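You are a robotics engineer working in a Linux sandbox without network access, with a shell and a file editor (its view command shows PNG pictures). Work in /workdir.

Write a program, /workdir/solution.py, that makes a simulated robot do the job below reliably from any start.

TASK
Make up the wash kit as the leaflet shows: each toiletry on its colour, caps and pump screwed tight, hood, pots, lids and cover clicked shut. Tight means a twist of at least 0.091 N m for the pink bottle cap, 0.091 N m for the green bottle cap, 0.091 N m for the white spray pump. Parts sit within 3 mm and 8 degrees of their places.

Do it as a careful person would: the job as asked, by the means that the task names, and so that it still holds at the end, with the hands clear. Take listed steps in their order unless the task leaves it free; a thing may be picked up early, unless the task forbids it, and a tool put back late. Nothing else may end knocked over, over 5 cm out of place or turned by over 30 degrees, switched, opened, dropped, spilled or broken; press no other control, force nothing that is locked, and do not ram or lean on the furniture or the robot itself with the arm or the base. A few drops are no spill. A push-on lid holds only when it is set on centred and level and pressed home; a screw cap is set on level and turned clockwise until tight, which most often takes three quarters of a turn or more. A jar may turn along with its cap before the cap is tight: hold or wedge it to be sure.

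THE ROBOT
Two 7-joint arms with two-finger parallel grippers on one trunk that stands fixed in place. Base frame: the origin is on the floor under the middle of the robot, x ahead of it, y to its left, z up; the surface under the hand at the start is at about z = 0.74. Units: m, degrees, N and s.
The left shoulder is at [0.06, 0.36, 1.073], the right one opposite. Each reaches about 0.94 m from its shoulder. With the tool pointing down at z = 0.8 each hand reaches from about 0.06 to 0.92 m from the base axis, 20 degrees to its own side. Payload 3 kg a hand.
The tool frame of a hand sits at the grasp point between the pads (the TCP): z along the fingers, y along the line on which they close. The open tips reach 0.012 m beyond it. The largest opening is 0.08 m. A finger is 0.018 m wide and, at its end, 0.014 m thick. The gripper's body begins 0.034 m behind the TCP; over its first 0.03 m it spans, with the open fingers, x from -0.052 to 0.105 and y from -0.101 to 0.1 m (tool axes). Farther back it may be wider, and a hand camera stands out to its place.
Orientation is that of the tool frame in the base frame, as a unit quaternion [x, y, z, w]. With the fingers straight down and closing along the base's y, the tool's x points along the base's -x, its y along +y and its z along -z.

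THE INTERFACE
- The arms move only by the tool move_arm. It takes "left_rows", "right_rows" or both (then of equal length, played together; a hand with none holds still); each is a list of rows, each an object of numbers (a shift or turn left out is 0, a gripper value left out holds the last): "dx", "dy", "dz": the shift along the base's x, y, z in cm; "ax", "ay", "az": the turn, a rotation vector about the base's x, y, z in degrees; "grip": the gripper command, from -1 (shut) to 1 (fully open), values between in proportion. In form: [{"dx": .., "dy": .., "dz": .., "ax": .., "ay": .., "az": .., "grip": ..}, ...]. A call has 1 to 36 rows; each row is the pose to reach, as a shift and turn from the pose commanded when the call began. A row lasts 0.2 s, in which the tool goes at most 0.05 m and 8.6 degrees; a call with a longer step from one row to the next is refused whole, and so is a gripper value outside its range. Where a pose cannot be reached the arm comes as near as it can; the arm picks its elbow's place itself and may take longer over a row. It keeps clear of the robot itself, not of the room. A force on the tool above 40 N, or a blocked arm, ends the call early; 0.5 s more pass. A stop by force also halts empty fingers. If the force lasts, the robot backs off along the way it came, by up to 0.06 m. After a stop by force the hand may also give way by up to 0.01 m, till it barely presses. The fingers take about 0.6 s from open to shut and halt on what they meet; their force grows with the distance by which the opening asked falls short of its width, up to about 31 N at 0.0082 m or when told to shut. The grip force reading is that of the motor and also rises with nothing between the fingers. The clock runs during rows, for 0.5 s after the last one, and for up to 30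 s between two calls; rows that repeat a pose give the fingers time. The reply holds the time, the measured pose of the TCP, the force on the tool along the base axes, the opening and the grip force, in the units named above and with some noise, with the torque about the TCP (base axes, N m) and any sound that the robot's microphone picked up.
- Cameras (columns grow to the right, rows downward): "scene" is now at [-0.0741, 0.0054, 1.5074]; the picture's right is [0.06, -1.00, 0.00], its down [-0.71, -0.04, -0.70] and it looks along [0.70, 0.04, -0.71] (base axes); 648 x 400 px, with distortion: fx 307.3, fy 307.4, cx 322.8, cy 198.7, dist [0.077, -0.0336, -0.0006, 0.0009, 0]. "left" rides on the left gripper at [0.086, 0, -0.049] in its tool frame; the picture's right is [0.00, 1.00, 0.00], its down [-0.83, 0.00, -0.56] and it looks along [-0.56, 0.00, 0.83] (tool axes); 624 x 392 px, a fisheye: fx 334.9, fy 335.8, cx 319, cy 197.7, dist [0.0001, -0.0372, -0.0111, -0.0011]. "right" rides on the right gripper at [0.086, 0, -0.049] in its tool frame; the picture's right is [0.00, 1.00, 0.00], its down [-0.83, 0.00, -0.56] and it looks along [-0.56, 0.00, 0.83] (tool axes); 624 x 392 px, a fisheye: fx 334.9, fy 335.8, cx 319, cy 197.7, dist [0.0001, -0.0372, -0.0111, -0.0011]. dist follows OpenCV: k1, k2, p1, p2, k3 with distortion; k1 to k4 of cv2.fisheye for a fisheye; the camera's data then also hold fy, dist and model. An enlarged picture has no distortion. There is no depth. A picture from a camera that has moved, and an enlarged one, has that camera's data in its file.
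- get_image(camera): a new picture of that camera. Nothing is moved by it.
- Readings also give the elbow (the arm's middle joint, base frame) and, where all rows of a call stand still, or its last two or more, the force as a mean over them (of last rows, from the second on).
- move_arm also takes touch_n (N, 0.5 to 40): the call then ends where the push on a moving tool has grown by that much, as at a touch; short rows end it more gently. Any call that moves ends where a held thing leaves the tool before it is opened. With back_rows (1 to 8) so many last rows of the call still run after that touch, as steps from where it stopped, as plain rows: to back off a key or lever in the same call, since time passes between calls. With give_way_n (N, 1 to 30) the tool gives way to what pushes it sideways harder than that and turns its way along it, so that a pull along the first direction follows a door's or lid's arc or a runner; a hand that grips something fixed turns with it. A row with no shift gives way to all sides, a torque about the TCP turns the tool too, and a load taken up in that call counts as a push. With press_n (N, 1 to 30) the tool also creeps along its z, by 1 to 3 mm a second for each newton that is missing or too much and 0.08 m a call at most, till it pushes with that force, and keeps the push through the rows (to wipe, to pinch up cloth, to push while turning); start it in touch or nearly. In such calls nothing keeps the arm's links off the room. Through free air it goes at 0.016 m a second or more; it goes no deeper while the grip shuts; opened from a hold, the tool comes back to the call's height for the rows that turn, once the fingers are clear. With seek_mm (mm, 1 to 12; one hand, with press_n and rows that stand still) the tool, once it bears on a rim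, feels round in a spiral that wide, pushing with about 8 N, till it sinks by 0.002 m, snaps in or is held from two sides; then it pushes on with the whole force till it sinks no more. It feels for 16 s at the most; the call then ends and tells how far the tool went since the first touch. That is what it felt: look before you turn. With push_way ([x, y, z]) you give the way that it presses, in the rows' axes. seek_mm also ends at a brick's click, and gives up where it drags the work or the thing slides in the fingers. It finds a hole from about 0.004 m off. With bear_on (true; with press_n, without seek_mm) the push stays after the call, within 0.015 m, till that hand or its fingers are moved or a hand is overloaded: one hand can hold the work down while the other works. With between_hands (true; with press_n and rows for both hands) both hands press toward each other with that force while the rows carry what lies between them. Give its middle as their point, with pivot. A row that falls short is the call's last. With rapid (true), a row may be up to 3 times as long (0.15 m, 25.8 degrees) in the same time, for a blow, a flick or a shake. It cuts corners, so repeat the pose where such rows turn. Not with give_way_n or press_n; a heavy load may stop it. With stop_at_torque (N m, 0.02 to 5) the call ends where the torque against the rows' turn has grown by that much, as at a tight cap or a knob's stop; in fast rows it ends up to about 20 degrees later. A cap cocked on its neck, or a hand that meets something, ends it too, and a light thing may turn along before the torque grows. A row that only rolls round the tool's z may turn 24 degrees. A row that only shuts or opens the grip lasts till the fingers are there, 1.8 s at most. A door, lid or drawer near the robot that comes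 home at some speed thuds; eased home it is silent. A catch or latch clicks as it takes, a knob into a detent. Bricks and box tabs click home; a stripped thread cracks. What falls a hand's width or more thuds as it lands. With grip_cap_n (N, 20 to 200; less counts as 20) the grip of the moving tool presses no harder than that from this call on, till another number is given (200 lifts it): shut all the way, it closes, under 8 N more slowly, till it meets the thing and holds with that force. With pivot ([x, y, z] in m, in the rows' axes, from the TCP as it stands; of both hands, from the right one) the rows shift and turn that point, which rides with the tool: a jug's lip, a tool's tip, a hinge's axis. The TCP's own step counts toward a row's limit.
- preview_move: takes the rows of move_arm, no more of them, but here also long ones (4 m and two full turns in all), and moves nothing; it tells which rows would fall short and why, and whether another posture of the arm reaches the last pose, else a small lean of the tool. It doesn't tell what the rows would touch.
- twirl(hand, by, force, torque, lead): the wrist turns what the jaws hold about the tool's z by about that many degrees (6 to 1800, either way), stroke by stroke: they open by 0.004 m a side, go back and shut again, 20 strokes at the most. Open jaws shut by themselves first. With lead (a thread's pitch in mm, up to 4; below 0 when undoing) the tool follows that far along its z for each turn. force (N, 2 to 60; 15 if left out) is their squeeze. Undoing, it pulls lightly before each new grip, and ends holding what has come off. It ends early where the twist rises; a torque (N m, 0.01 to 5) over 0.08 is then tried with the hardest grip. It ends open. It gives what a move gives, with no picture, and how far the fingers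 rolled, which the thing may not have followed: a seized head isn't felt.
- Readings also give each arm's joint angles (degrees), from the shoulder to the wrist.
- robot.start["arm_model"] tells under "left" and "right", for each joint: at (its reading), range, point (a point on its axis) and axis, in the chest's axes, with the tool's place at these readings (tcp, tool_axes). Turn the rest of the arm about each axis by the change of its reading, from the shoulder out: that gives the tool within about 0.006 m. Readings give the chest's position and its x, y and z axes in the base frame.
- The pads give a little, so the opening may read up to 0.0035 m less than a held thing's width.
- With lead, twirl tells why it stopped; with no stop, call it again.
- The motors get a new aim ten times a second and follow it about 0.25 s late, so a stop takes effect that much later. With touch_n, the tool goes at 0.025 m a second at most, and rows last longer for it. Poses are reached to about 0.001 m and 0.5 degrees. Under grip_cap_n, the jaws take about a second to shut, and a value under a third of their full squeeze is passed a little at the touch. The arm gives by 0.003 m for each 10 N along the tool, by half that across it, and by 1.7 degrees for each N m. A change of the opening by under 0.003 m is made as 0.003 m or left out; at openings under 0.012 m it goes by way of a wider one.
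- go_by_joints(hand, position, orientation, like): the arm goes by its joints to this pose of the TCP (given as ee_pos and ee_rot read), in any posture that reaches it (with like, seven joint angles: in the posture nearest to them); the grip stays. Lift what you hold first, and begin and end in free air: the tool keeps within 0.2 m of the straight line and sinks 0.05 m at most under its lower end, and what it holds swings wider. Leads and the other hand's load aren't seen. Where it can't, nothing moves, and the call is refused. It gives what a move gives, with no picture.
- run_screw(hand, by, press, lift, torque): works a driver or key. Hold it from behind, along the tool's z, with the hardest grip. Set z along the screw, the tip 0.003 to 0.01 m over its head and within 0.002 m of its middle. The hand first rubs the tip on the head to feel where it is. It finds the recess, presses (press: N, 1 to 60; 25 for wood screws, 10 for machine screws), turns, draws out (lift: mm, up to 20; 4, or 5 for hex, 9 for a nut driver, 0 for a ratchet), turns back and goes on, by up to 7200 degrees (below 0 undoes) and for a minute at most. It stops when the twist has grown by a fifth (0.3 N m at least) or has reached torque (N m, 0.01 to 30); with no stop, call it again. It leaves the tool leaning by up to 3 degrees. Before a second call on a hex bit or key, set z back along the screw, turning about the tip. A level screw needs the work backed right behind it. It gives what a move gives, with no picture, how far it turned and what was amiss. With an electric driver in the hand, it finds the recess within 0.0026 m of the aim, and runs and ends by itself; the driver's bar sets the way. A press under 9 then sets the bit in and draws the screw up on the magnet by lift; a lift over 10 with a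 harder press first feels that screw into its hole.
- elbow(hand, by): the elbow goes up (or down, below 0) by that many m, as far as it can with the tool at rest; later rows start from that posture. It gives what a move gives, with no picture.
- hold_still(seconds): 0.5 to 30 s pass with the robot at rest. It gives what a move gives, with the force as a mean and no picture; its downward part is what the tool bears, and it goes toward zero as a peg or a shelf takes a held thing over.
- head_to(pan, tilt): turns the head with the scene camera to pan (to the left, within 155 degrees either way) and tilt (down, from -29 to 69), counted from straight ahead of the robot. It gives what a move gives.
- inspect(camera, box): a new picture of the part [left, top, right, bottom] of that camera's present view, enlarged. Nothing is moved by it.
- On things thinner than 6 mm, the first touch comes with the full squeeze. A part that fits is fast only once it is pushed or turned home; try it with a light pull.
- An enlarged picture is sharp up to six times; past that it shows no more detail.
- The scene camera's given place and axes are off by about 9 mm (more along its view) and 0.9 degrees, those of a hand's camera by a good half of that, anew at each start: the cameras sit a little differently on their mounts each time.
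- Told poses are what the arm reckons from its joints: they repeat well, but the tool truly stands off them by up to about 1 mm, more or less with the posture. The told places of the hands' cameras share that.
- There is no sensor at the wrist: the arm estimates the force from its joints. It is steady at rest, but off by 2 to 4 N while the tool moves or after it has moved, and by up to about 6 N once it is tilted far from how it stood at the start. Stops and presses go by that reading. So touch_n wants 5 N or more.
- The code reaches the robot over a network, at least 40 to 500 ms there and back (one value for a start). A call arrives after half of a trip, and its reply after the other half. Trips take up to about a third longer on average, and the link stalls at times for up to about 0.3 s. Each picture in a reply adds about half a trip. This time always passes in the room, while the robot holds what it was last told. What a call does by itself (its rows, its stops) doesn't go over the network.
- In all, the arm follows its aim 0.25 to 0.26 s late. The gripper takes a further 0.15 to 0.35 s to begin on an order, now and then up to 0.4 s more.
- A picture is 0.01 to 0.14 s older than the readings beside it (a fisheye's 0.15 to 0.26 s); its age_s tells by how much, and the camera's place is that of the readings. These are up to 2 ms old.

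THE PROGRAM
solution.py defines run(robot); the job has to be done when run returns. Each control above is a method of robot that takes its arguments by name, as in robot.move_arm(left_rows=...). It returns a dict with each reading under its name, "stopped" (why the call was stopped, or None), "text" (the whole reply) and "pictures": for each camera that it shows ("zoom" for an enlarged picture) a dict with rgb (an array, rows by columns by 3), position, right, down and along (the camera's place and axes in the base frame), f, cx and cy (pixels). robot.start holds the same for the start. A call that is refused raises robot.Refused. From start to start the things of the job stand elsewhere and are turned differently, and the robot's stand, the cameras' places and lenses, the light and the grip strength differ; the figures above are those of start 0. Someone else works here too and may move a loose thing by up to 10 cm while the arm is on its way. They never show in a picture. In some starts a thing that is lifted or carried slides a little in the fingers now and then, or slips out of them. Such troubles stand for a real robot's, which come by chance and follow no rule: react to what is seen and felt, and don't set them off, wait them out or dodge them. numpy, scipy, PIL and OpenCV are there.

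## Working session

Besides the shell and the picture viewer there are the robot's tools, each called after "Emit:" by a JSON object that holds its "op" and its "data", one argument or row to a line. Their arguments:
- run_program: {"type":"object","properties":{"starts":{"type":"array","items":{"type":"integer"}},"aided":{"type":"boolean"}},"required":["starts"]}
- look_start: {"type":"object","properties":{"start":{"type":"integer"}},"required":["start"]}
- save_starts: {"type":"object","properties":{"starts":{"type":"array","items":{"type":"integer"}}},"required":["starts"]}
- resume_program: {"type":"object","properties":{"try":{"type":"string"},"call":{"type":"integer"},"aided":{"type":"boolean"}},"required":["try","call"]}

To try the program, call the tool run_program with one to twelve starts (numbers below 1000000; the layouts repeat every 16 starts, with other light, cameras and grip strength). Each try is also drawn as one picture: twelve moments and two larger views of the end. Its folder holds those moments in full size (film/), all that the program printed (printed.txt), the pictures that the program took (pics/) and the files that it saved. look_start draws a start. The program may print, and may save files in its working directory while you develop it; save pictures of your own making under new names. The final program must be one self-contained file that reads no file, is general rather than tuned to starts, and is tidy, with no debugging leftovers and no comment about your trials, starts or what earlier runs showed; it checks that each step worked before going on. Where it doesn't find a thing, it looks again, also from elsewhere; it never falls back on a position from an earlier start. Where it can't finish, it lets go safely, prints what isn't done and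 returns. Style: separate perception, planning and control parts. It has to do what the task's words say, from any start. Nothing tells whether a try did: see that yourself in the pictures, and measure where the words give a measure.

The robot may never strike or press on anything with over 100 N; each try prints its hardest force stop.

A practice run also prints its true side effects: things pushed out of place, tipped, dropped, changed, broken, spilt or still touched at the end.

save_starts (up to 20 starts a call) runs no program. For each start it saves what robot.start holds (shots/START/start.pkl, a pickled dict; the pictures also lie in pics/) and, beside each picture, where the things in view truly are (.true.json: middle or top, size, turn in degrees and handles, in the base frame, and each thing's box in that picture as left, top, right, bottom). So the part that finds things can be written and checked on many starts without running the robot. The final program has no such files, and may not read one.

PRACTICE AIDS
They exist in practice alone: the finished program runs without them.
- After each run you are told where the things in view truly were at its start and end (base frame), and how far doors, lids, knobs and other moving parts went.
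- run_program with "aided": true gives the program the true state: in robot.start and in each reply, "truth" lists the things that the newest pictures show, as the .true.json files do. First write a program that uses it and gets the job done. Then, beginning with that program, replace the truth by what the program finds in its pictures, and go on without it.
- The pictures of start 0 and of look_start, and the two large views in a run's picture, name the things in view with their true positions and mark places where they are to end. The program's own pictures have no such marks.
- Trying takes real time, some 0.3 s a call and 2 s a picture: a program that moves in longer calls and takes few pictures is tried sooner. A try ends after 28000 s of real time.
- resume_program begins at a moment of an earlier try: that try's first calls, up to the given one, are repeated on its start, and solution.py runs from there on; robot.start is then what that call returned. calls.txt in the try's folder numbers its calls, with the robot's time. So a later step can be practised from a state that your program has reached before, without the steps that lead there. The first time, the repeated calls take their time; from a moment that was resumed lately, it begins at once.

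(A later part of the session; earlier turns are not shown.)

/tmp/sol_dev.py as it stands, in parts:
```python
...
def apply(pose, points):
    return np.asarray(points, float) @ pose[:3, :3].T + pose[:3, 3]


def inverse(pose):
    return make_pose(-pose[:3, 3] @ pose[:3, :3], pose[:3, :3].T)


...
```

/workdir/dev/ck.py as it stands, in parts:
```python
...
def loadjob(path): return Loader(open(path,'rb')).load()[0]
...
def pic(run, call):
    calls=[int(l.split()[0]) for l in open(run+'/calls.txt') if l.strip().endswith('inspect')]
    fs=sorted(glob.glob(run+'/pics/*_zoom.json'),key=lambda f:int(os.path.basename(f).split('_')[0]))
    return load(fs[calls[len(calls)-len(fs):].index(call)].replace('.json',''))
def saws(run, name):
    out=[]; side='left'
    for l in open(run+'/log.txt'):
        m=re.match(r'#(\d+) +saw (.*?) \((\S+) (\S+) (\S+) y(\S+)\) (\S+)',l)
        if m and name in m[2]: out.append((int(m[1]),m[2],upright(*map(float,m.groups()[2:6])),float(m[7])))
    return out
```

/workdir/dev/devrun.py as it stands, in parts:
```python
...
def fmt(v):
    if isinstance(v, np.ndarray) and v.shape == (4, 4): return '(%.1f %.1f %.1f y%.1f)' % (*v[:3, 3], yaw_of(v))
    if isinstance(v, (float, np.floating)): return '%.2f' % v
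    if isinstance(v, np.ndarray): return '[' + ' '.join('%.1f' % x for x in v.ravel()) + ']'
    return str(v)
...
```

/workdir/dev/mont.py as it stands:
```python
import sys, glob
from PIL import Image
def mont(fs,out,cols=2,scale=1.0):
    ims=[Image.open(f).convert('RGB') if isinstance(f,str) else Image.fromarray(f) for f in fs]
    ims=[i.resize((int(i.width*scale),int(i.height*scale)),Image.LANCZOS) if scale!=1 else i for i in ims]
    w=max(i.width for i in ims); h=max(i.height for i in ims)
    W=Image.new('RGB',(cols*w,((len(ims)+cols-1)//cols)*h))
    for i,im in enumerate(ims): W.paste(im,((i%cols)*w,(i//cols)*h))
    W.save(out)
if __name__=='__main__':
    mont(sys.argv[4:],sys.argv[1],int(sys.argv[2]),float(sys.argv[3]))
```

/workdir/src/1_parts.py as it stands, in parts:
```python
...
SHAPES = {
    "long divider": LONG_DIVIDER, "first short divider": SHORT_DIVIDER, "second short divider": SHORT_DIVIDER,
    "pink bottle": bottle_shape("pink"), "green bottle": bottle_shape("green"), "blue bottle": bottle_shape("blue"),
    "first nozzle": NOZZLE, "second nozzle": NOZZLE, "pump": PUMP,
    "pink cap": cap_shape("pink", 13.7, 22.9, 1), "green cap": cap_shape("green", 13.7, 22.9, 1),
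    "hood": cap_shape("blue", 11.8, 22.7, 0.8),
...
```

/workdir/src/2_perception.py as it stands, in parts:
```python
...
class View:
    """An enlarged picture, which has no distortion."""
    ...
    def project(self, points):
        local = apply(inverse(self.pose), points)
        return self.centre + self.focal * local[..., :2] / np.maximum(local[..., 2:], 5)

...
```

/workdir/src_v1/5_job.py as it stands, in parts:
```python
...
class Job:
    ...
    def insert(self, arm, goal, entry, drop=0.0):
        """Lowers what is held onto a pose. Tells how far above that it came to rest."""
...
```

```bash
cd /workdir; cat src/5_job.py; cat dev/devrun.py mk.sh dev/ck.py dev/lg.sh
```

```text
# ======================================================================================
# The job
# ======================================================================================

ATTEMPTS = 4


class Job:
    def __init__(self, robot):
        self.world = World()
        self.crew = Crew(robot, self.world)
        self.lookout = Lookout(self.crew)
        self.handler = Handler(self.crew, self.lookout)
        self.rack_home, self.unclicked, self.done = None, set(), []

    def persist(self, action, *arguments):
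        """Does something; after trouble it frees the hand, finds what has gone astray, and tries again."""
        for tries_left in range(ATTEMPTS)[::-1]:
            try:
                return action(*arguments)
            except Trouble as trouble:
                note("TROUBLE", trouble, arm=self.crew.busy)
                if not tries_left:
                    raise
                self.recover(trouble)

    def recover(self, trouble):
        arm = self.crew.busy
        if arm.grasp and isinstance(trouble, Missing) and trouble.name == arm.grasp.name:
            self.world.put(trouble.name, righted(arm.pose @ arm.grasp.pose))
            self.handler.let_go(arm)
        elif arm.grasp:
            self.handler.put_back(arm)
        if isinstance(trouble, Missing):
            self.lookout.search("case" if trouble.name in self.done else trouble.name)

    def set_aside(self, name, keep_free=()):
        """Moves a loose part to a free spot in easy reach."""
        world, shape = self.world, SHAPES[name]
        arm = self.crew.arm_for(world.poses[name][1, 3])
        self.lookout.measure(arm, name)
        goal = free_spots(arm.reach, shape, world.poses[name], [*world.footprints(name).values(), *keep_free])[0]
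        holds = [replace(hold, drop=0, pitches=LEANS) for hold in HOLDS[shape][:1]]
        way = self.handler.choose(arm, name, goal, holds, shape.symmetry)
        self.handler.take(arm, name, way)
        goal = goal @ upright(yaw=way.spins[1])
        self.handler.carry(arm, goal, 0)
        self.handler.lower(arm, goal, 0)
        self.handler.let_go(arm)
        world.put(name, goal)

    def arrange(self):
        """Brings the case, and the long divider on its rack, within easy reach."""
        world, left = self.world, self.crew.left
        self.rack_home = world.poses["rack"]
        drawn = rack_goal(left.reach, self.rack_home)
        prints = world.footprints("case")
        loose = {name: p for name, p in prints.items() if name in FITTINGS and name not in world.bases and name != "cover"}
        fixed = [prints["cover"], prints["stand"], prints["rack"]]
        goal = case_goal([arm.reach for arm in self.crew.arms], world.poses["case"], fixed, loose.values(), footprint(RACK, drawn))
        sweeps = [footprint(CASE, world.poses["case"], goal), footprint(RACK, self.rack_home, drawn)]
        note("arrange: case", world.poses["case"], "->", goal, "rack pull", offset(drawn, self.rack_home))
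        for name, print_ in loose.items():
            if min(floor_gap(print_, sweep) for sweep in sweeps) < 8:
                self.persist(self.set_aside, name, sweeps)
        if goal is not world.poses["case"]:
            self.persist(self.move_case, goal)
        self.persist(self.move_rack, drawn)

    def move_case(self, goal):
        arm = self.crew.use(self.crew.left)
        self.lookout.measure(arm, "case")
        self.handler.drag(arm, "case", goal, WALL_HOLDS)
        self.world.put("case", goal)

    def move_rack(self, goal):
        """Draws the rack along by the divider that is nearest."""
        world = self.world
        if offset(goal, world.poses["rack"]) > 1:
            arm = self.crew.use(self.crew.left)
            nearest = min(world.riders("rack"), key=lambda name: apply(inverse(goal), world.poses[name][:3, 3])[1])
            self.lookout.measure(arm, nearest)
            end = goal @ inverse(world.poses["rack"]) @ world.poses[nearest]
            self.handler.drag(arm, nearest, end, RACK_HOLDS, world.riders("rack"))
            world.put("rack", goal)

    def pick_arm(self, name):
        """The arm that takes a part to its seat most easily."""
        def effort(arm):
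            ways = self.handler.transfers(arm, name, self.world.seat(name), HOLDS[SHAPES[name]], SHAPES[name].symmetry)
            return ways[0][0] + (arm is not self.crew.busy) if ways else np.inf

        return self.crew.use(min(self.crew.arms, key=effort))

    def mount(self, name):
        """Takes a part to its seat and fastens it there."""
        world, handler, fitting, shape = self.world, self.handler, FITTINGS[name], SHAPES[name]
        arm = self.pick_arm(name)
        self.lookout.measure(arm, fitting.mark or fitting.base)
        view = self.lookout.measure(arm, name)
        if "bottle" in name:
            self.lookout.read_label(arm, name, view)
        way = handler.choose(arm, name, world.seat(name), HOLDS[shape], shape.symmetry)
        handler.take(arm, name, way)
        handler.carry(arm, world.seat(name) @ upright(yaw=way.spins[1]), fitting.entry)
        self.lookout.glance(arm, fitting.mark or fitting.base, world.seat(name)[:3, 3] if fitting.base == "case" else None)
        goal = world.seat(name) @ upright(yaw=way.spins[1])
        tool = handler.lower(arm, goal, fitting.entry, fitting.rest, way.hold.drop)
        if fitting.fastening == "screw":
            handler.screw(arm, goal)
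        elif fitting.fastening and not way.hold.drop:
            handler.push(arm, tool, PUSHES if fitting.fastening == "click" else PUSHES[:1])
        handler.let_go(arm)
        world.poses[name], world.bases[name] = world.seat(name), fitting.base
        if fitting.fastening in ("click", "press") and not arm.clicked:
            self.unclicked.add(name)

    def true_up(self, name):
        """Looks whether a part is on its place, and moves it there with its stack if it is not."""
        world, arm, handle = self.world, self.crew.busy, FITTINGS[name].handle
        foot = world.foot(name)
        for tries_left in range(3)[::-1]:
            view = self.lookout.measure(arm, name, "case")
            if "bottle" in foot and handle:
                self.lookout.read_label(arm, foot, view)
            pose, symmetry = world.poses[foot], SHAPES[foot].symmetry
            wanted = world.seat(foot) @ (ROOM_FOR_SOAP_LID if name == "purple pot" else np.eye(4))
            askew = wrap(yaw_of(pose) - yaw_of(wanted), symmetry) if symmetry else 0.0
            note("  CHECK", name, (inverse(wanted) @ pose)[:2, 3], askew)
            if not (handle and tries_left) or offset(pose, wanted) < (0.8 if name == "purple pot" else 1.3) and abs(askew) < 3.5:
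                break
            goal = upright(*wanted[:2, 3], pose[2, 3], yaw_of(pose) - askew)
            self.handler.shift(arm, handle, goal @ inverse(pose) @ world.poses[handle])

    def pack(self, name):
        if not self.world.is_packed(name):
            self.mount(name)
        if name in self.unclicked:
            self.lookout.measure(self.crew.busy, name)
            self.handler.press_home(self.crew.busy, name, 22 * (name == "purple pot"))
            self.unclicked.remove(name)
        self.true_up(name)
        self.done.append(name)

    def steps(self):
        packing = [(self.persist, self.pack, name) for name in FITTINGS]
        return [(self.lookout.survey,), (self.arrange,), *packing[:2], (lambda: self.persist(self.move_rack, self.rack_home),), *packing[2:]]

    def finish(self):
        arm = self.crew.busy
        if arm.grasp:
            self.handler.put_back(arm)
        self.crew.park(arm)



# ---- development only
import pickle, time, traceback, os, io
np.set_printoptions(precision=2, suppress=True, linewidth=220)
TRUE = {"case": "grey wash case", "long divider": "long divider", "first short divider": "short divider", "second short divider": "short divider",
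        "pink bottle": "pink travel bottle", "green bottle": "green travel bottle", "blue bottle": "blue spray bottle", "first nozzle": "white bottle nozzle",
        "second nozzle": "white bottle nozzle", "pump": "white spray pump", "pink cap": "pink bottle cap", "green cap": "green bottle cap", "hood": "blue spray hood",
        "orange pot": "orange cream pot", "soap holder": "yellow soap holder", "tube": "small black tube", "soap": "small soap cake", "purple pot": "purple cream pot"}
class Counting:
    def __init__(self, robot, n): self.r, self.n, self.start, self.Refused, self.truth, self.t, self.all = robot, n, robot.start, robot.Refused, [], 0, {}
    def __getattr__(self, name):
        f = getattr(self.r, name)
        def call(**kw):
            self.n += 1
            r = f(**kw)
            self.t = r.get('time_s', self.t)
            if r.get('truth'):
                self.truth = r['truth']
                for t in self.truth:
                    if t['name'] in ('short divider', 'white bottle nozzle'): continue
                    c = 1000 * np.array(t['centre']); old = self.all.get(t['name'])
                    if old is not None and np.linalg.norm(c - old) > 6: log('      true move %s %s -> %s tilt %s yaw %s' % (t['name'], fmt(old), fmt(c), t.get('tilt'), t.get('yaw')))
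                    self.all[t['name']] = c
            for l in r['text'].split('\n'):
                if l.startswith('heard'): log('      #%d %s' % (self.n, l))
            if r.get('stopped') and 'as much as was asked' not in r['stopped'] and 'torque grew' not in r['stopped']: log('      stopped #%d %s' % (self.n, r['stopped'][:150]))
            return r
        return call
ROBOT = None; LOG = None
def log(line):
    global LOG
    if ROBOT is None: return print(line)
    LOG = LOG or open('log.txt', 'w'); LOG.write(line + '\n'); LOG.flush()
def fmt(v):
    if isinstance(v, np.ndarray) and v.shape == (4, 4): return '(%.1f %.1f %.1f y%.1f)' % (*v[:3, 3], yaw_of(v))
    if isinstance(v, (float, np.floating)): return '%.2f' % v
    if isinstance(v, np.ndarray): return '[' + ' '.join('%.1f' % x for x in v.ravel()) + ']'
    return str(v)
def note(*a, arm=None, view=None, sighting=None, name=None, pose=None, held=None):
    if held:
        ts = [t for t in ROBOT.truth if t['name'] == TRUE.get(held)] if ROBOT else []
        if ts:
            t = min(ts, key=lambda t: np.linalg.norm(1000 * np.array(t['centre']) - arm.pose[:3, 3]))
            c = apply(inverse(arm.pose), 1000 * np.array(t['centre']))
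            if arm.grasp.first_look is None: arm.grasp.true0 = c
            elif hasattr(arm.grasp, 'true0') and (np.linalg.norm(c - arm.grasp.true0) > 1.6 or t.get('tilt', 0) > 2): log('      TRUE SLIDE %s %s tilt %s' % (held, fmt(c - arm.grasp.true0), t.get('tilt')))
        return
    line = '#%d ' % (ROBOT.n if ROBOT else 0) + ' '.join(fmt(v) for v in a)
    if arm:
        line += ' | w%.1f f%s %s' % (arm.width, fmt(arm.force), 'touch' if 'as much as was asked' in str(arm.stopped) else 'twist' if 'torque grew' in str(arm.stopped) else '')
    if pose is not None and ROBOT:
        ts = [t for t in ROBOT.truth if t['name'] == TRUE.get(name)]
        if ts:
            t = min(ts, key=lambda t: np.linalg.norm(1000 * np.array(t['centre'][:2]) - pose[:2, 3]))
            line += ' ERR %s %s' % (fmt(pose[:2, 3] - 1000 * np.array(t['centre'][:2])), '%.0f' % wrap(yaw_of(pose) - t['yaw'], SHAPES[name].symmetry) if SHAPES[name].symmetry else '')
    log(line)
    if view is not None and ROBOT:
        im = view.picture['rgb'].copy()
        if sighting is not None and sighting.edges is not None:
            e = sighting.edges; m = abs(e.misfit(view, sighting.pose)) < max(.4, 1.6 / view.scale(sighting.pose[:3, 3]))
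            for q, ok, s in zip(view.project(apply(sighting.pose, e.points)), m, e.strength):
                cv2.circle(im, tuple(np.rint(q).astype(int)), 2, (0, 255, 255) if ok and s > .5 else (255, 0, 0), -1)
        cv2.putText(im, '#%d' % ROBOT.n, (5, 25), 0, .8, (255, 0, 255), 2)
        cv2.imwrite('fit%04d%s.jpg' % (ROBOT.n, 'c' if name == 'case' else ''), im[..., ::-1])
class Saver(pickle.Pickler):
    def persistent_id(self, o):
        if isinstance(o, Counting): return ('robot',)
        if isinstance(o, type) and globals().get(o.__name__) is o and o.__module__ == Job.__module__: return ('class', o.__name__)
        if isinstance(o, np.ndarray) and o.ndim == 3 and o.dtype == np.uint8: return ('picture', o.shape)
class Loader(pickle.Unpickler):
    def persistent_load(self, p):
        return ROBOT if p[0] == 'robot' else globals()[p[1]] if p[0] == 'class' else np.zeros(p[1], np.uint8)
def save(job, k):
    with open('ck%02d.pkl' % k, 'wb') as f: Saver(f).dump((job, k, ROBOT.n))
def run(robot):
    global ROBOT
    ROBOT = Counting(robot, 0)
    if RESUME: job, first, ROBOT.n = Loader(open(RESUME, 'rb')).load()
    else: job, first = Job(ROBOT), 0
    for k, (step, *arguments) in enumerate(job.steps()):
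        if first <= k <= LAST:
            t = time.process_time()
            try: step(*arguments)
            except Exception:
                log(traceback.format_exc()); print('FAILED step', k, arguments[-1:], traceback.format_exc().strip().split('\n')[-1][:150]); break
            save(job, k + 1); log('== step %d done; resume ck%02d at call %d; t %.0f cpu %.0f' % (k, k + 1, ROBOT.n, ROBOT.t, time.process_time() - t))
    if 'EXTRA' in globals(): EXTRA(job)
    elif LAST > 22:
        try: job.finish()
        except Exception: log(traceback.format_exc())
#!/bin/bash
# mk.sh LAST [checkpoint] [extra file]
cd /workdir; cat src/[0-9]*.py dev/devrun.py $3 > solution.py
if [ -n "$2" ]; then echo "RESUME='/workdir/$2'" >> solution.py; else echo "RESUME=None" >> solution.py; fi
echo "LAST=$1" >> solution.py; python3 -m py_compile solution.py
import sys, glob, pickle, json
sys.path.insert(0,'/workdir/dev')
src=''.join(open(f).read() for f in sorted(glob.glob('/workdir/src/[0-9]*.py')))+open('/workdir/dev/devrun.py').read()
open('/tmp/sol_dev.py','w').write(src); sys.path.insert(0,'/tmp')
from sol_dev import *
from mont import mont
from PIL import Image
def loadjob(path): return Loader(open(path,'rb')).load()[0]
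def load(f):
    f=f.replace('.png','')
    p=json.load(open(f+'.json')); p={k:(np.array(v) if isinstance(v,list) else v) for k,v in p.items()}; p['rgb']=np.array(Image.open(f+'.png').convert('RGB')); return p
def draw(view,sight,im=None):
    im=view.picture['rgb'].copy() if im is None else im
    if sight is not None and sight.edges is not None:
        e=sight.edges; m=abs(e.misfit(view,sight.pose))<max(.4,1.6/view.scale(sight.pose[:3,3]))
        for q,ok,s in zip(view.project(apply(sight.pose,e.points)),m,e.strength): cv2.circle(im,tuple(np.rint(q).astype(int)),2,(0,255,255) if ok and s>.5 else (255,0,0),-1)
    return im
import re, os
def pic(run, call):
    calls=[int(l.split()[0]) for l in open(run+'/calls.txt') if l.strip().endswith('inspect')]
    fs=sorted(glob.glob(run+'/pics/*_zoom.json'),key=lambda f:int(os.path.basename(f).split('_')[0]))
    return load(fs[calls[len(calls)-len(fs):].index(call)].replace('.json',''))
def saws(run, name):
    out=[]; side='left'
    for l in open(run+'/log.txt'):
        m=re.match(r'#(\d+) +saw (.*?) \((\S+) (\S+) (\S+) y(\S+)\) (\S+)',l)
        if m and name in m[2]: out.append((int(m[1]),m[2],upright(*map(float,m.groups()[2:6])),float(m[7])))
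    return out
#!/bin/bash
# lg.sh RUN FROM TO : log lines between calls
awk -v a=$2 -v b=${3:-99999} '{ if ($1 ~ /^#/) n=substr($1,2)+0; if (n>=a && n<=b) print }' runs/$1/log.txt | grep -v "^  File\|^    [a-z~^ ]*[~^]\+$\|^    [a-z]\|^Traceback\|true move.*tilt [012] " | cut -c1-${W:-170}
```

```bash
cd /workdir; cat dev/p.py; grep -n "== step" runs/035_start4/log.txt | tail -8; dev/lg.sh 035_start4 700 900 | head -120
```

```text
import re
def sub(f, a, b, n=1):
    s=open(f).read(); assert s.count(a)>=1, (f,a); assert n==0 or s.count(a)==n, (f,a,s.count(a)); open(f,'w').write(s.replace(a,b))
324:== step 12 done; resume ck13 at call 531; t 932 cpu 2
358:== step 13 done; resume ck14 at call 596; t 1048 cpu 2
376:== step 14 done; resume ck15 at call 621; t 1079 cpu 1
394:== step 15 done; resume ck16 at call 640; t 1110 cpu 2
412:== step 16 done; resume ck17 at call 659; t 1139 cpu 3
429:== step 17 done; resume ck18 at call 679; t 1173 cpu 1
447:== step 18 done; resume ck19 at call 698; t 1200 cpu 2
486:== step 19 done; resume ck20 at call 764; t 1290 cpu 6
#700   saw orange pot (642.8 55.7 742.7 y-93.2) 0.90 moved [-0.2 0.1 0.2] -0.00 ERR [-1.2 -0.3] 
#702   saw purple pot (686.1 404.8 738.3 y-90.0) 0.94 moved [0.6 0.1 -0.2] -0.00
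#703   plan purple pot left 2.44 take [-0.0 -0.0 0.0] put [-48.2 -0.0 0.0] at [0.0 0.0 22.0] drop 0.00
#705   saw purple pot (686.5 404.9 738.4 y-90.0) 0.98 moved [0.4 0.1 -0.2] -0.00
#708   took purple pot error [-0.1 0.1 0.0] 12.80 | w41.3 f[-1.0 1.1 0.1] 
#709   in hand purple pot 0.92 [-0.9 -0.1 0.3] [0.0 0.3 -0.0]
#711   carried purple pot 0.97 [0.0 0.0 -0.1] [0.0 -0.3 0.0]
#712   saw orange pot (642.8 55.8 742.7 y-93.2) 0.94 moved [-0.0 0.1 0.1] -0.00 ERR [-1.2 -0.2] 
#718   over [0.1 -0.1 0.3] [0.0 -0.0 0.0]
#719   lowered [1.0 -0.4 0.4] [0.0 -0.0 0.0] | w42.3 f[-1.2 0.0 0.2] touch
#720   pressed 8 [0.5 -0.0 -0.0] | w42.3 f[-1.8 -0.2 8.1] 
#725   saw purple pot (642.1 55.6 763.4 y-93.2) 1.00 moved [-0.6 -0.2 0.6] -0.00
#726   push [-30.0 -0.0 0.0]
#728   touched [0.5 0.2 1.1] | w22.3 f[-2.6 0.6 0.3] touch
#729   pressed 8 [0.5 0.0 0.9] | w22.3 f[-3.4 2.2 9.3] 
#730   pressed 14 [0.5 0.1 0.7] | w22.3 f[-2.8 1.5 14.0] 
#731   pressed 19 [0.5 0.0 0.6] | w22.3 f[-2.9 2.4 19.1] 
      #732 heard: snap
#732   pressed 23 [0.6 0.1 -0.2] | w22.3 f[-4.5 3.1 22.7] 
#736   saw case (665.8 1.2 738.5 y-93.2) 1.00 moved [0.1 -0.2 -0.1] -0.07 ERR [-1.2 -0.8] -0
#736   saw purple pot (641.9 55.6 762.8 y-93.2) 1.00 moved [-0.3 0.2 -0.1] 0.00
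#736   CHECK purple pot [3.7 -2.6] 0.00
#737   plan purple pot left 3.08 take [-48.2 15.0 0.0] put [-48.2 15.0 0.0] at [0.2 0.2 23.9] drop 0.00
#739   saw purple pot (641.9 55.3 762.6 y-93.2) 0.99 moved [-0.1 -0.3 -0.2] -0.00
#742   took purple pot error [-0.1 0.1 -0.4] 18.00 | w42.2 f[-0.9 1.2 0.5] 
#743   in hand purple pot 0.98 [-0.4 0.1 0.3] [-0.0 0.2 0.0]
#745   shifted [0.2 0.3 -0.5] | w42.2 f[-0.3 1.5 -0.1] touch
#748   saw case (666.0 1.0 739.0 y-93.2) 1.00 moved [0.2 -0.2 0.4] 0.05 ERR [-1.0 -1.0] -0
#748   saw purple pot (644.6 59.8 763.0 y-93.2) 1.00 moved [-0.3 0.8 0.1] 0.00
#748   CHECK purple pot [-0.8 -0.3] 0.00
#749   plan purple pot left 3.04 take [-48.2 15.0 0.0] put [-48.2 15.0 0.0] at [0.2 0.2 23.9] drop 0.00
#751   saw purple pot (644.4 59.7 762.6 y-93.2) 1.00 moved [-0.1 -0.0 -0.2] -0.00
#754   took purple pot error [0.2 -0.2 0.1] 15.30 | w42.3 f[-2.6 0.9 -0.1] 
#755   in hand purple pot 0.98 [-0.3 -0.0 0.4] [-0.0 0.1 0.0]
#761   shifted [0.3 0.0 -0.3] | w42.3 f[-0.9 2.7 -0.5] 
#764   saw case (665.6 1.0 738.5 y-93.2) 1.00 moved [-0.4 0.0 -0.1] -0.05 ERR [-1.4 -1.0] -0
#764   saw purple pot (644.7 59.0 762.8 y-93.2) 1.00 moved [0.1 -0.0 -0.1] 0.00
#764   CHECK purple pot [0.0 0.1] 0.00
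== step 19 done; resume ck20 at call 764; t 1290 cpu 6
#767   saw soap holder (639.8 1.9 743.9 y-93.0) 0.83 moved [-0.3 -0.9 0.1] 1.07 ERR [0.8 -1.1] -0
#769   saw soap lid (776.5 -131.6 740.0 y-91.2) 1.00 moved [-0.0 0.1 0.3] 0.28
#770   plan soap lid right 7.92 take [-91.2 -25.0 0.0] put [177.0 -25.0 0.0] at [24.8 0.0 22.1] drop 6.20
#772   saw soap lid (777.3 -131.6 740.1 y-91.2) 0.98 moved [0.8 -0.0 0.3] 0.02
#775   took soap lid error [0.4 0.5 0.3] 18.50 | w43.8 f[0.2 1.1 -0.4] 
#776   in hand soap lid 1.00 [0.7 -0.1 0.3] [0.1 0.2 -0.3]
#779   carried soap lid 0.96 [0.2 -0.0 -0.2] [0.0 0.7 0.0]
#780   saw soap holder (639.8 1.9 743.8 y-93.0) 0.00 moved [0.0 0.0 0.0] 0.00 ERR [0.8 -1.1] -0
#781   over [0.3 -0.1 0.2] [-0.2 -0.2 0.1]
      stopped #782 stopped in row 5 (right hand): the held thing left the tool; the commanded pose is now the measured one
#782 TROUBLE the soap lid is not where it was | w43.0 f[1.2 -0.6 -1.2] 
#786   search soap lid
#786   identified soap lid None None
#788   search soap lid
#788   identified soap lid None None
#790   search soap lid
#790   identified soap lid None None
#792   search soap lid
#792   identified soap lid None None
#794   search soap lid
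#794   identified soap lid None None
#796   search soap lid
#796   identified soap lid None None
#798   search soap lid
#798   identified soap lid None None
#800   search soap lid
#800   identified soap lid None None
#802   search soap lid
#802   identified soap lid None None
#804   search soap lid
#804   identified soap lid None None
#806   search soap lid
#806   identified soap lid None None
#808   search soap lid
#808   identified soap lid None None
#811   search soap lid
#811   identified soap lid None None
#813   search soap lid
#813   identified soap lid None None
#815   search soap lid
#815   identified soap lid None None
#817   search soap lid
#817   identified soap lid None None
#819   search soap lid
#819   identified soap lid None None
#821   search soap lid
#821   identified soap lid None None
#823   search soap lid
#823   identified soap lid None None
#825   search soap lid
#825   identified soap lid None None
#828   search soap lid
#828   identified soap lid None None
<run_path>.Missing: the soap lid is not where it was

During handling of the above exception, another exception occurred:

<run_path>.Trouble: the soap lid is nowhere to be seen
```

```bash
cd /workdir; grep -n "== step" runs/035_start5/log.txt | tail -3; dev/lg.sh 035_start5 720 900 | head -80; ls runs/035_start5 | head -50
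```

```text
413:== step 17 done; resume ck18 at call 669; t 1059 cpu 2
431:== step 18 done; resume ck19 at call 690; t 1085 cpu 2
463:== step 19 done; resume ck20 at call 739; t 1149 cpu 4
#720   pressed 8 [0.1 -0.4 0.9] | w21.7 f[-1.6 -0.5 7.8] 
#721   pressed 14 [0.3 -0.3 0.8] | w21.7 f[-1.9 0.7 13.0] 
#722   pressed 19 [0.5 -0.5 0.6] | w21.7 f[-4.6 2.2 20.3] 
      #723 heard: snap
#723   pressed 23 [0.4 -0.3 -0.3] | w21.7 f[-1.5 0.1 21.0] 
#727   saw case (673.5 2.6 738.5 y-91.2) 0.99 moved [0.2 -0.4 -0.4] -0.20 ERR [-0.5 -0.4] -0
#727   saw purple pot (645.9 56.5 763.0 y-91.2) 1.00 moved [-0.3 -0.1 -0.2] 0.00
#727   CHECK purple pot [3.3 -4.4] 0.00
#728   plan purple pot left 3.04 take [-46.2 15.0 -0.0] put [-46.2 15.0 -0.0] at [0.2 0.2 23.9] drop 0.00
#730   saw purple pot (646.1 57.0 762.6 y-91.2) 0.99 moved [0.2 0.4 -0.6] 0.00
#733   took purple pot error [-0.1 -0.2 -0.2] 17.20 | w42.5 f[0.7 0.3 0.0] 
#734   in hand purple pot 0.89 [-0.0 0.1 0.6] [0.0 0.3 -0.0]
#736   shifted [0.0 0.4 -0.2] | w42.5 f[-1.3 -1.8 0.4] 
#739   saw case (673.6 2.6 738.7 y-91.1) 1.00 moved [0.1 0.1 -0.2] 0.10 ERR [-0.4 -0.4] -0
#739   saw purple pot (650.3 59.7 763.0 y-91.1) 1.00 moved [-0.1 -0.1 -0.1] 0.00
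#739   CHECK purple pot [0.1 -0.1] 0.00
== step 19 done; resume ck20 at call 739; t 1149 cpu 4
#742   saw soap holder (646.2 5.5 742.0 y-93.5) 0.82 moved [-1.1 2.2 -0.0] 2.80 ERR [-0.8 1.5] -1
#744   saw soap lid (781.6 -183.7 738.3 y-56.2) 1.00 moved [0.0 0.5 0.3] 0.36
#747 TROUBLE there is no way to take the soap lid | w47.7 f[0.9 -0.2 1.2] 
#749   saw soap holder (645.7 3.7 742.1 y-92.4) 0.92 moved [-0.5 -1.8 0.1] 1.06 ERR [-1.3 -0.3] -0
#751   saw soap lid (781.4 -183.7 738.3 y-56.2) 1.00 moved [-0.2 0.0 0.3] -0.01
#754 TROUBLE there is no way to take the soap lid | w47.7 f[1.6 0.1 0.7] 
#756   saw soap holder (645.8 3.6 742.2 y-92.5) 0.75 moved [0.0 -0.1 0.2] -0.03 ERR [-1.2 -0.4] -0
#758   saw soap lid (781.5 -183.6 738.2 y-56.2) 1.00 moved [0.1 0.0 0.1] -0.02
#761 TROUBLE there is no way to take the soap lid | w47.7 f[2.5 -1.1 2.0] 
#763   saw soap holder (646.0 4.2 742.2 y-92.7) 0.72 moved [0.2 0.6 0.1] -0.27 ERR [-1.0 0.2] -1
#765   saw soap lid (781.3 -183.7 738.3 y-56.2) 1.00 moved [-0.2 -0.1 0.3] 0.03
#768 TROUBLE there is no way to take the soap lid | w47.7 f[2.2 -0.7 -0.1] 
<run_path>.Trouble: there is no way to take the soap lid

calls.txt
ck01.pkl
ck02.pkl
ck03.pkl
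ck04.pkl
ck05.pkl
ck06.pkl
ck07.pkl
ck08.pkl
ck09.pkl
ck10.pkl
ck11.pkl
ck12.pkl
ck13.pkl
ck14.pkl
ck15.pkl
ck16.pkl
ck17.pkl
ck18.pkl
ck19.pkl
ck20.pkl
film
film.png
fit0061.jpg
fit0064.jpg
fit0068.jpg
fit0070.jpg
fit0079.jpg
fit0082.jpg
fit0086.jpg
fit0088.jpg
fit0099c.jpg
fit0102c.jpg
fit0109.jpg
fit0112.jpg
fit0119c.jpg
fit0121.jpg
fit0124.jpg
fit0128.jpg
fit0130.jpg
fit0131c.jpg
fit0140.jpg
fit0140c.jpg
fit0142c.jpg
fit0144.jpg
fit0147.jpg
fit0151.jpg
fit0153.jpg
fit0154c.jpg
fit0160.jpg
```

```bash
cd /workdir; ls runs/035_start4 | grep fit07[6-9] ; python3 dev/mont.py pics/m.png 3 0.7 runs/035_start4/fit0767.jpg runs/035_start4/fit0776.jpg runs/035_start4/fit0779.jpg runs/035_start4/fit0780.jpg runs/035_start4/fit0786.jpg runs/035_start4/fit0788.jpg
```

```text
fit0764.jpg
fit0764c.jpg
fit0767.jpg
fit0769.jpg
fit0772.jpg
fit0776.jpg
fit0779.jpg
fit0780.jpg
fit0786.jpg
fit0788.jpg
fit0790.jpg
fit0792.jpg
fit0794.jpg
fit0796.jpg
fit0798.jpg
```

View /workdir/pics/m.png

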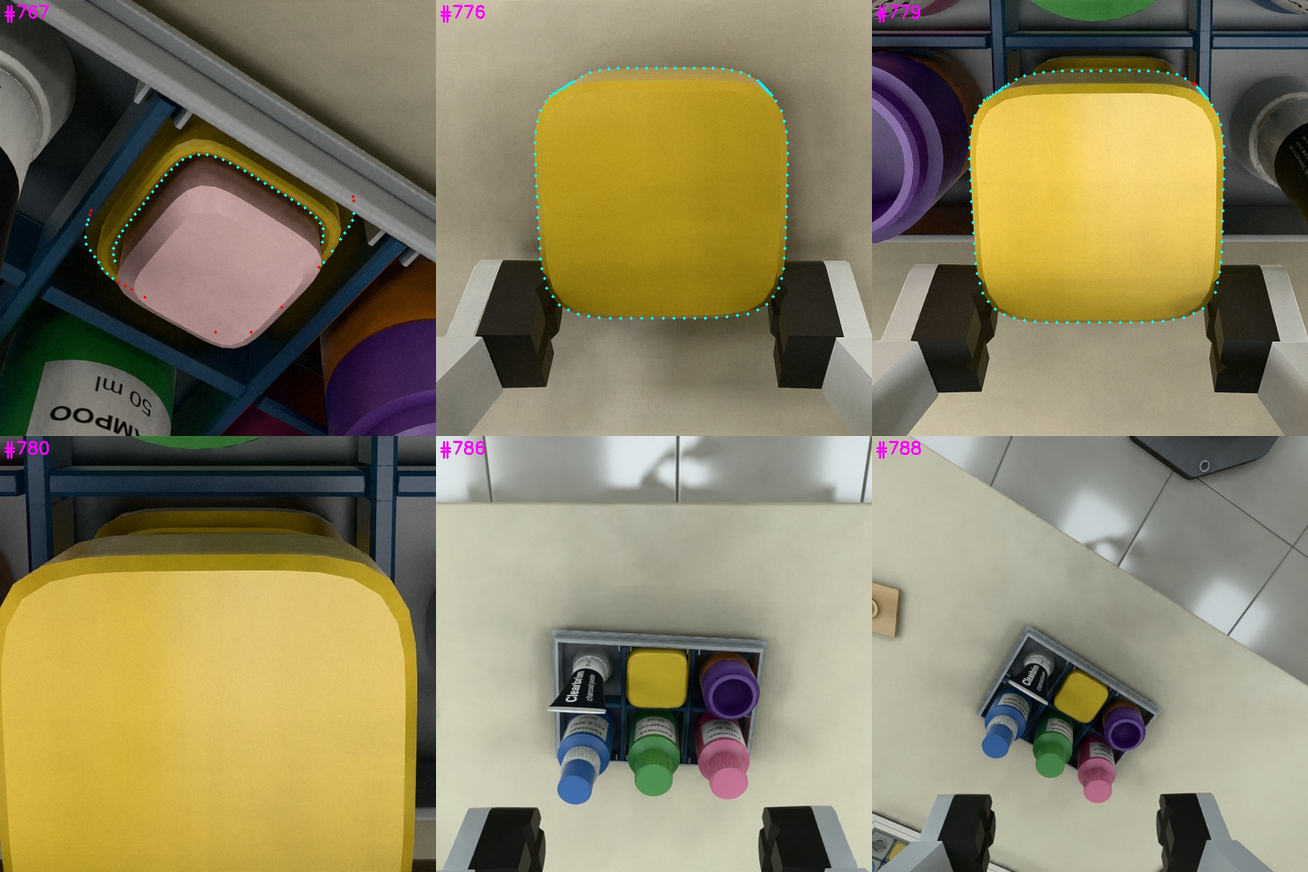

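```bash
cd /workdir; cat > /tmp/a.py <<'E'
import sys; sys.path.insert(0,'/workdir/dev')
from ck import *
for s in range(3,11):
    run='runs/035_start%d'%s
    job=loadjob(run+'/ck01.pkl')
    w=job.world
    st=w.poses['stand']; rk=w.poses['rack']
    print(s,'stand',[fmt(apply(inverse(st),w.poses[n][:3,3])) for n in ('first nozzle','second nozzle','pump')],'rack',[fmt(apply(inverse(rk),w.poses[n][:3,3])) for n in ('long divider','first short divider','second short divider')])
    for call,name,pose,sup in saws(run,'divider')[:3]:
        p=pic(run,call); 
        arm=min(job.crew.arms,key=lambda a:0) 
        v=View(p,job.crew.left.camera)
        sh=SHAPES[name]; hull=cv2.convexHull(v.project(apply(pose,sh.corners)).astype(np.float32)).astype(np.int32)
        m=np.zeros(v.image.shape[:2],np.uint8); cv2.fillConvexPoly(m,hull,1); m=cv2.erode(m,np.ones((3,3)))>0
        hsv=cv2.cvtColor(v.image,cv2.COLOR_RGB2HSV)[m]
        print('   ',call,name[:10],sup,'H',fmt(np.percentile(hsv[:,0],[5,50,95])),'S',np.percentile(hsv[:,1],[5,25,50,95]).round(2),'V',np.percentile(hsv[:,2],[5,50,95]).round(2))
E
python3 /tmp/a.py; grep -h "identified" runs/035_start10/log.txt | head -20
```

```text
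3 stand ['[-69.6 -0.0 8.0]', '[-11.4 0.0 8.1]', '[67.0 0.0 12.0]'] rack ['[0.0 40.0 7.9]', '[-26.4 39.9 8.0]', '[-26.4 39.9 8.0]']
    75 first shor 0.91 H [42.5 210.1 218.6] S [0.33 0.48 0.55 0.63] V [0.15 0.23 0.51]
    77 first shor 0.9 H [43.9 210.0 218.1] S [0.33 0.49 0.55 0.63] V [0.15 0.23 0.51]
    79 first shor 0.9 H [43.4 210.0 218.3] S [0.34 0.49 0.56 0.63] V [0.15 0.23 0.51]
4 stand ['[-69.3 0.2 8.0]', '[-11.1 -0.2 8.0]', '[67.0 -0.0 12.0]'] rack ['[0.0 40.0 7.9]', '[-0.1 0.2 7.9]', '[-0.2 -39.8 7.9]']
    86 second sho 0.89 H [39.1 205.2 207.0] S [0.42 0.54 0.57 0.61] V [0.22 0.32 0.56]
    89 second sho 0.98 H [204.2 206.8 210.3] S [0.23 0.3  0.44 0.72] V [0.28 0.49 0.64]
    98 long divid 0.9 H [37.8 206.9 211.1] S [0.26 0.45 0.52 0.61] V [0.14 0.23 0.57]
5 stand ['[-11.0 -0.0 8.0]', '[-69.0 0.0 8.0]', '[67.0 0.0 12.0]'] rack ['[0.0 40.0 7.9]', '[0.2 0.1 7.9]', '[0.2 -40.0 7.9]']
    109 second sho 0.87 H [37.5 206.5 209.3] S [0.35 0.51 0.55 0.61] V [0.2  0.34 0.61]
    112 second sho 0.68 H [201.5 209.2 211.8] S [0.13 0.26 0.32 0.63] V [0.24 0.58 0.7 ]
    121 long divid 0.9 H [36.5 210.5 219.5] S [0.21 0.43 0.5  0.6 ] V [0.15 0.24 0.57]
6 stand ['[-69.3 0.0 8.1]', '[-11.2 -0.0 8.1]', '[67.0 0.0 12.0]'] rack ['[0.0 40.0 7.8]', '[-1.0 -39.8 8.0]', '[-0.1 -40.8 7.9]']
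    79 second sho 0.87 H [37.5 208.4 213.8] S [0.37 0.46 0.51 0.59] V [0.15 0.24 0.45]
    82 second sho 0.53 H [203.4 210.8 228.7] S [0.11 0.21 0.34 0.64] V [0.22 0.45 0.64]
    86 first shor 0.84 H [37.3 209.5 217.9] S [0.25 0.44 0.48 0.54] V [0.17 0.27 0.52]
7 stand ['[-11.0 -0.0 8.0]', '[-69.0 0.0 8.0]', '[67.0 0.0 12.1]'] rack ['[0.0 40.0 7.9]', '[0.2 -40.7 7.9]', '[665.2 219.1 8.1]']
    85 first shor 0.9 H [39.0 205.1 207.8] S [0.4  0.5  0.53 0.58] V [0.23 0.32 0.57]
    88 first shor 0.9 H [200.9 205.5 209.6] S [0.19 0.28 0.42 0.72] V [0.25 0.46 0.61]
    97 long divid 0.9 H [38.2 207.1 212.8] S [0.25 0.43 0.48 0.58] V [0.14 0.23 0.57]
8 stand ['[-264.5 19.2 8.0]', '[-308.0 -19.2 8.0]', '[67.0 -0.0 12.0]'] rack ['[0.0 40.0 7.9]', '[1.1 1.6 7.9]', '[1.1 -40.2 7.9]']
9 stand ['[-69.4 -0.0 8.0]', '[-11.3 0.0 8.0]', '[67.0 0.0 11.9]'] rack ['[-0.0 40.0 7.9]', '[-0.1 0.2 7.9]', '[-0.1 -39.6 7.9]']
    73 long divid 0.9 H [36.8 210.9 221.5] S [0.29 0.47 0.55 0.66] V [0.16 0.24 0.49]
    76 long divid 1.0 H [204.3 206.0 209.8] S [0.35 0.57 0.66 0.72] V [0.32 0.47 0.56]
    93 long divid 0.93 H [204.5 207.2 212.1] S [0.12 0.55 0.7  0.8 ] V [0.17 0.23 0.44]
10 stand ['[-223.1 22.8 8.1]', '[-259.0 -22.8 8.1]', '[67.0 0.0 12.0]'] rack ['[0.0 40.0 7.9]', '[-0.0 0.1 7.9]', '[-0.2 -39.9 7.9]']
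    61 second sho 0.88 H [38.2 206.9 209.6] S [0.36 0.48 0.52 0.58] V [0.23 0.33 0.58]
    64 second sho 0.95 H [204.4 208.3 214.8] S [0.18 0.29 0.37 0.65] V [0.27 0.49 0.65]
    73 long divid 0.84 H [36.4 210.0 219.3] S [0.21 0.42 0.51 0.63] V [0.15 0.23 0.54]
#53   identified cover (872.6 -307.4 739.3 y-98.1) 0.92
#53   identified pink bottle (611.9 64.5 739.1 y-90.0) 0.84 ERR [-0.1 0.5] -7
#53   identified green bottle (690.3 209.7 739.0 y-90.0) 0.86 ERR [0.3 0.7] 4
#53   identified blue bottle (690.9 308.8 739.0 y-90.0) 0.77 ERR [0.9 0.8] -30
#53   identified long divider (856.8 236.6 747.1 y-93.5) 0.67 ERR [0.8 -0.4] -0
#53   identified first short divider (777.1 241.7 747.1 y-93.5) 0.79 ERR [1.1 -0.3] -0
#53   identified second short divider (817.0 239.1 747.1 y-93.3) 0.77 ERR [1.0 0.1] -0
#53   identified tube (650.8 461.7 739.1 y-82.9) 0.86 ERR [0.8 0.7] -4
#53   identified orange pot (621.9 140.6 739.1 y-90.0) 0.94 ERR [-0.1 0.6] 
#53   identified purple pot (823.0 403.4 739.0 y-90.0) 0.94
#53   identified pot lid (559.0 -379.6 739.0 y-90.0) 0.87
#53   identified soap holder (596.6 254.4 739.2 y-95.2) 0.92 ERR [0.6 1.4] -0
#53   identified soap lid (757.6 -222.5 739.2 y-107.4) 0.95
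#53   identified soap (611.9 313.2 739.2 y-87.3) 0.87 ERR [-0.1 1.2] 1
#53   identified pump (888.6 -43.4 751.2 y-90.0) 0.71 ERR [204.6 324.6] 
#53   identified pink cap (650.0 -143.9 739.1 y-90.0) 0.92 ERR [0.0 1.1] 
#53   identified green cap (590.4 -44.3 739.1 y-90.0) 0.94 ERR [-0.6 0.7] 
#53   identified hood (569.2 -227.7 739.1 y-90.0) 0.87
#53   identified first nozzle (667.3 -232.4 747.3 y-90.0) 0.96 ERR [-0.7 0.6] 
#53   identified second nozzle (674.2 -290.0 747.3 y-90.0) 0.94 ERR [-0.8 1.0] 
```

```bash
cd /workdir; grep -B1 -h "SLID" runs/035_start*/log.txt | cut -c1-150; grep -h "TRUE SLIDE" runs/035_start*/log.txt | wc -l; grep -c TROUBLE runs/035_start*/log.txt; grep -h "CHECK" runs/035_start[45]/log.txt | cut -c1-100
```

```text
#82   carried long divider 0.80 [0.0 -0.1 3.9] [0.0 0.1 0.1]
#82   SLID
--
#124   in hand first short divider 0.65 [0.3 -0.1 0.0] [-0.0 0.0 0.2]
      TRUE SLIDE first short divider [-1.3 1.3 0.5] tilt 1
--
#155   carried second short divider 0.49 [0.4 0.2 3.1] [-0.0 4.1 -0.2]
#155   SLID
--
#207   in hand second short divider 0.77 [0.1 -0.2 0.0] [-0.0 0.0 0.1]
      TRUE SLIDE second short divider [-1.4 1.4 0.7] tilt 0
#209   carried second short divider 0.54 [0.7 0.1 5.1] [-0.0 6.4 -0.4]
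#209   SLID
--
#255   in hand second short divider 0.75 [0.4 -0.2 0.0] [0.0 0.0 0.2]
      TRUE SLIDE second short divider [-1.4 0.6 0.5] tilt 1
#257   carried second short divider 0.83 [0.6 0.0 3.7] [0.0 5.2 -0.1]
#257   SLID
--
#349   carried first nozzle 0.79 [-0.2 0.1 1.2] [-0.0 -5.5 0.0]
#349   SLID
--
#372   carried second nozzle 0.83 [-0.1 0.1 1.1] [-0.0 -5.7 -0.0]
#372   SLID
--
#181   in hand second short divider 0.46 [0.9 -0.2 0.0] [-0.0 -0.0 -0.1]
      TRUE SLIDE second short divider [-0.9 1.2 -1.2] tilt 0
--
#106   carried long divider 0.88 [0.1 0.0 1.9] [0.0 1.1 0.0]
#106   SLID
--
#107   carried first short divider 0.59 [-0.1 -0.4 -1.3] [-0.0 -0.9 -0.5]
#107   SLID
4
runs/035_start10/log.txt:4
runs/035_start3/log.txt:4
runs/035_start4/log.txt:4
runs/035_start5/log.txt:4
runs/035_start6/log.txt:7
runs/035_start7/log.txt:2
runs/035_start8/log.txt:4
runs/035_start9/log.txt:4
#113   CHECK long divider [-1.2 -0.5] 0.06
#132   CHECK first short divider [1.4 0.4] 0.23
#263   CHECK second short divider [1.7 -0.5] 0.22
#296   CHECK pink bottle [0.2 -1.0] -0.00
#315   CHECK green bottle [0.0 -1.3] -0.00
#335   CHECK blue bottle [-0.7 -1.9] 0.00
#359   CHECK first nozzle [-0.0 -0.4] -0.00
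#381   CHECK second nozzle [0.1 -0.6] -0.00
#435   CHECK pump [0.0 -3.3] -20.64
#447   CHECK pump [0.2 0.2] -0.67
#519   CHECK pink cap [-0.6 -0.9] 86.93
#531   CHECK pink cap [-0.3 -0.6] 2.00
#582   CHECK green cap [-0.6 -1.4] -14.92
#596   CHECK green cap [0.0 -0.2] -1.02
#621   CHECK hood [0.3 0.8] -1.83
#640   CHECK soap holder [0.9 -0.1] 0.31
#659   CHECK orange pot [1.2 1.2] 0.00
#679   CHECK tube [0.0 -0.2] 1.11
#698   CHECK soap [-0.3 1.5] -0.85
#736   CHECK purple pot [3.7 -2.6] 0.00
#748   CHECK purple pot [-0.8 -0.3] 0.00
#764   CHECK purple pot [0.0 0.1] 0.00
#140   CHECK long divider [0.4 0.2] -0.01
#160   CHECK first short divider [1.2 0.7] 0.03
#190   CHECK second short divider [0.9 -0.2] -0.15
#209   CHECK pink bottle [1.0 -1.0] 0.00
#232   CHECK green bottle [-0.0 -1.1] -0.00
#252   CHECK blue bottle [-0.5 -1.2] 0.00
#276   CHECK first nozzle [0.5 0.1] 0.00
#298   CHECK second nozzle [-0.3 0.8] -0.00
#360   CHECK pump [-0.2 -1.0] -6.82
#372   CHECK pump [-1.5 -0.2] -3.89
#384   CHECK pump [-0.2 1.3] -0.85
#443   CHECK pink cap [0.9 -0.6] -0.62
#517   CHECK green cap [-1.0 -0.9] 54.63
#529   CHECK green cap [-0.6 0.4] 1.64
#556   CHECK hood [0.2 1.6] -0.36
#568   CHECK hood [-0.8 1.2] 0.64
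#582   CHECK hood [-0.2 0.4] -0.38
#601   CHECK soap holder [-0.8 -0.8] -0.35
#622   CHECK orange pot [1.9 -1.9] 0.00
#642   CHECK tube [2.1 0.3] 1.03
#655   CHECK tube [1.1 0.8] 1.14
#669   CHECK tube [1.6 -0.1] 1.54
#690   CHECK soap [-0.1 0.7] -5.17
#727   CHECK purple pot [3.3 -4.4] 0.00
#739   CHECK purple pot [0.1 -0.1] 0.00
```

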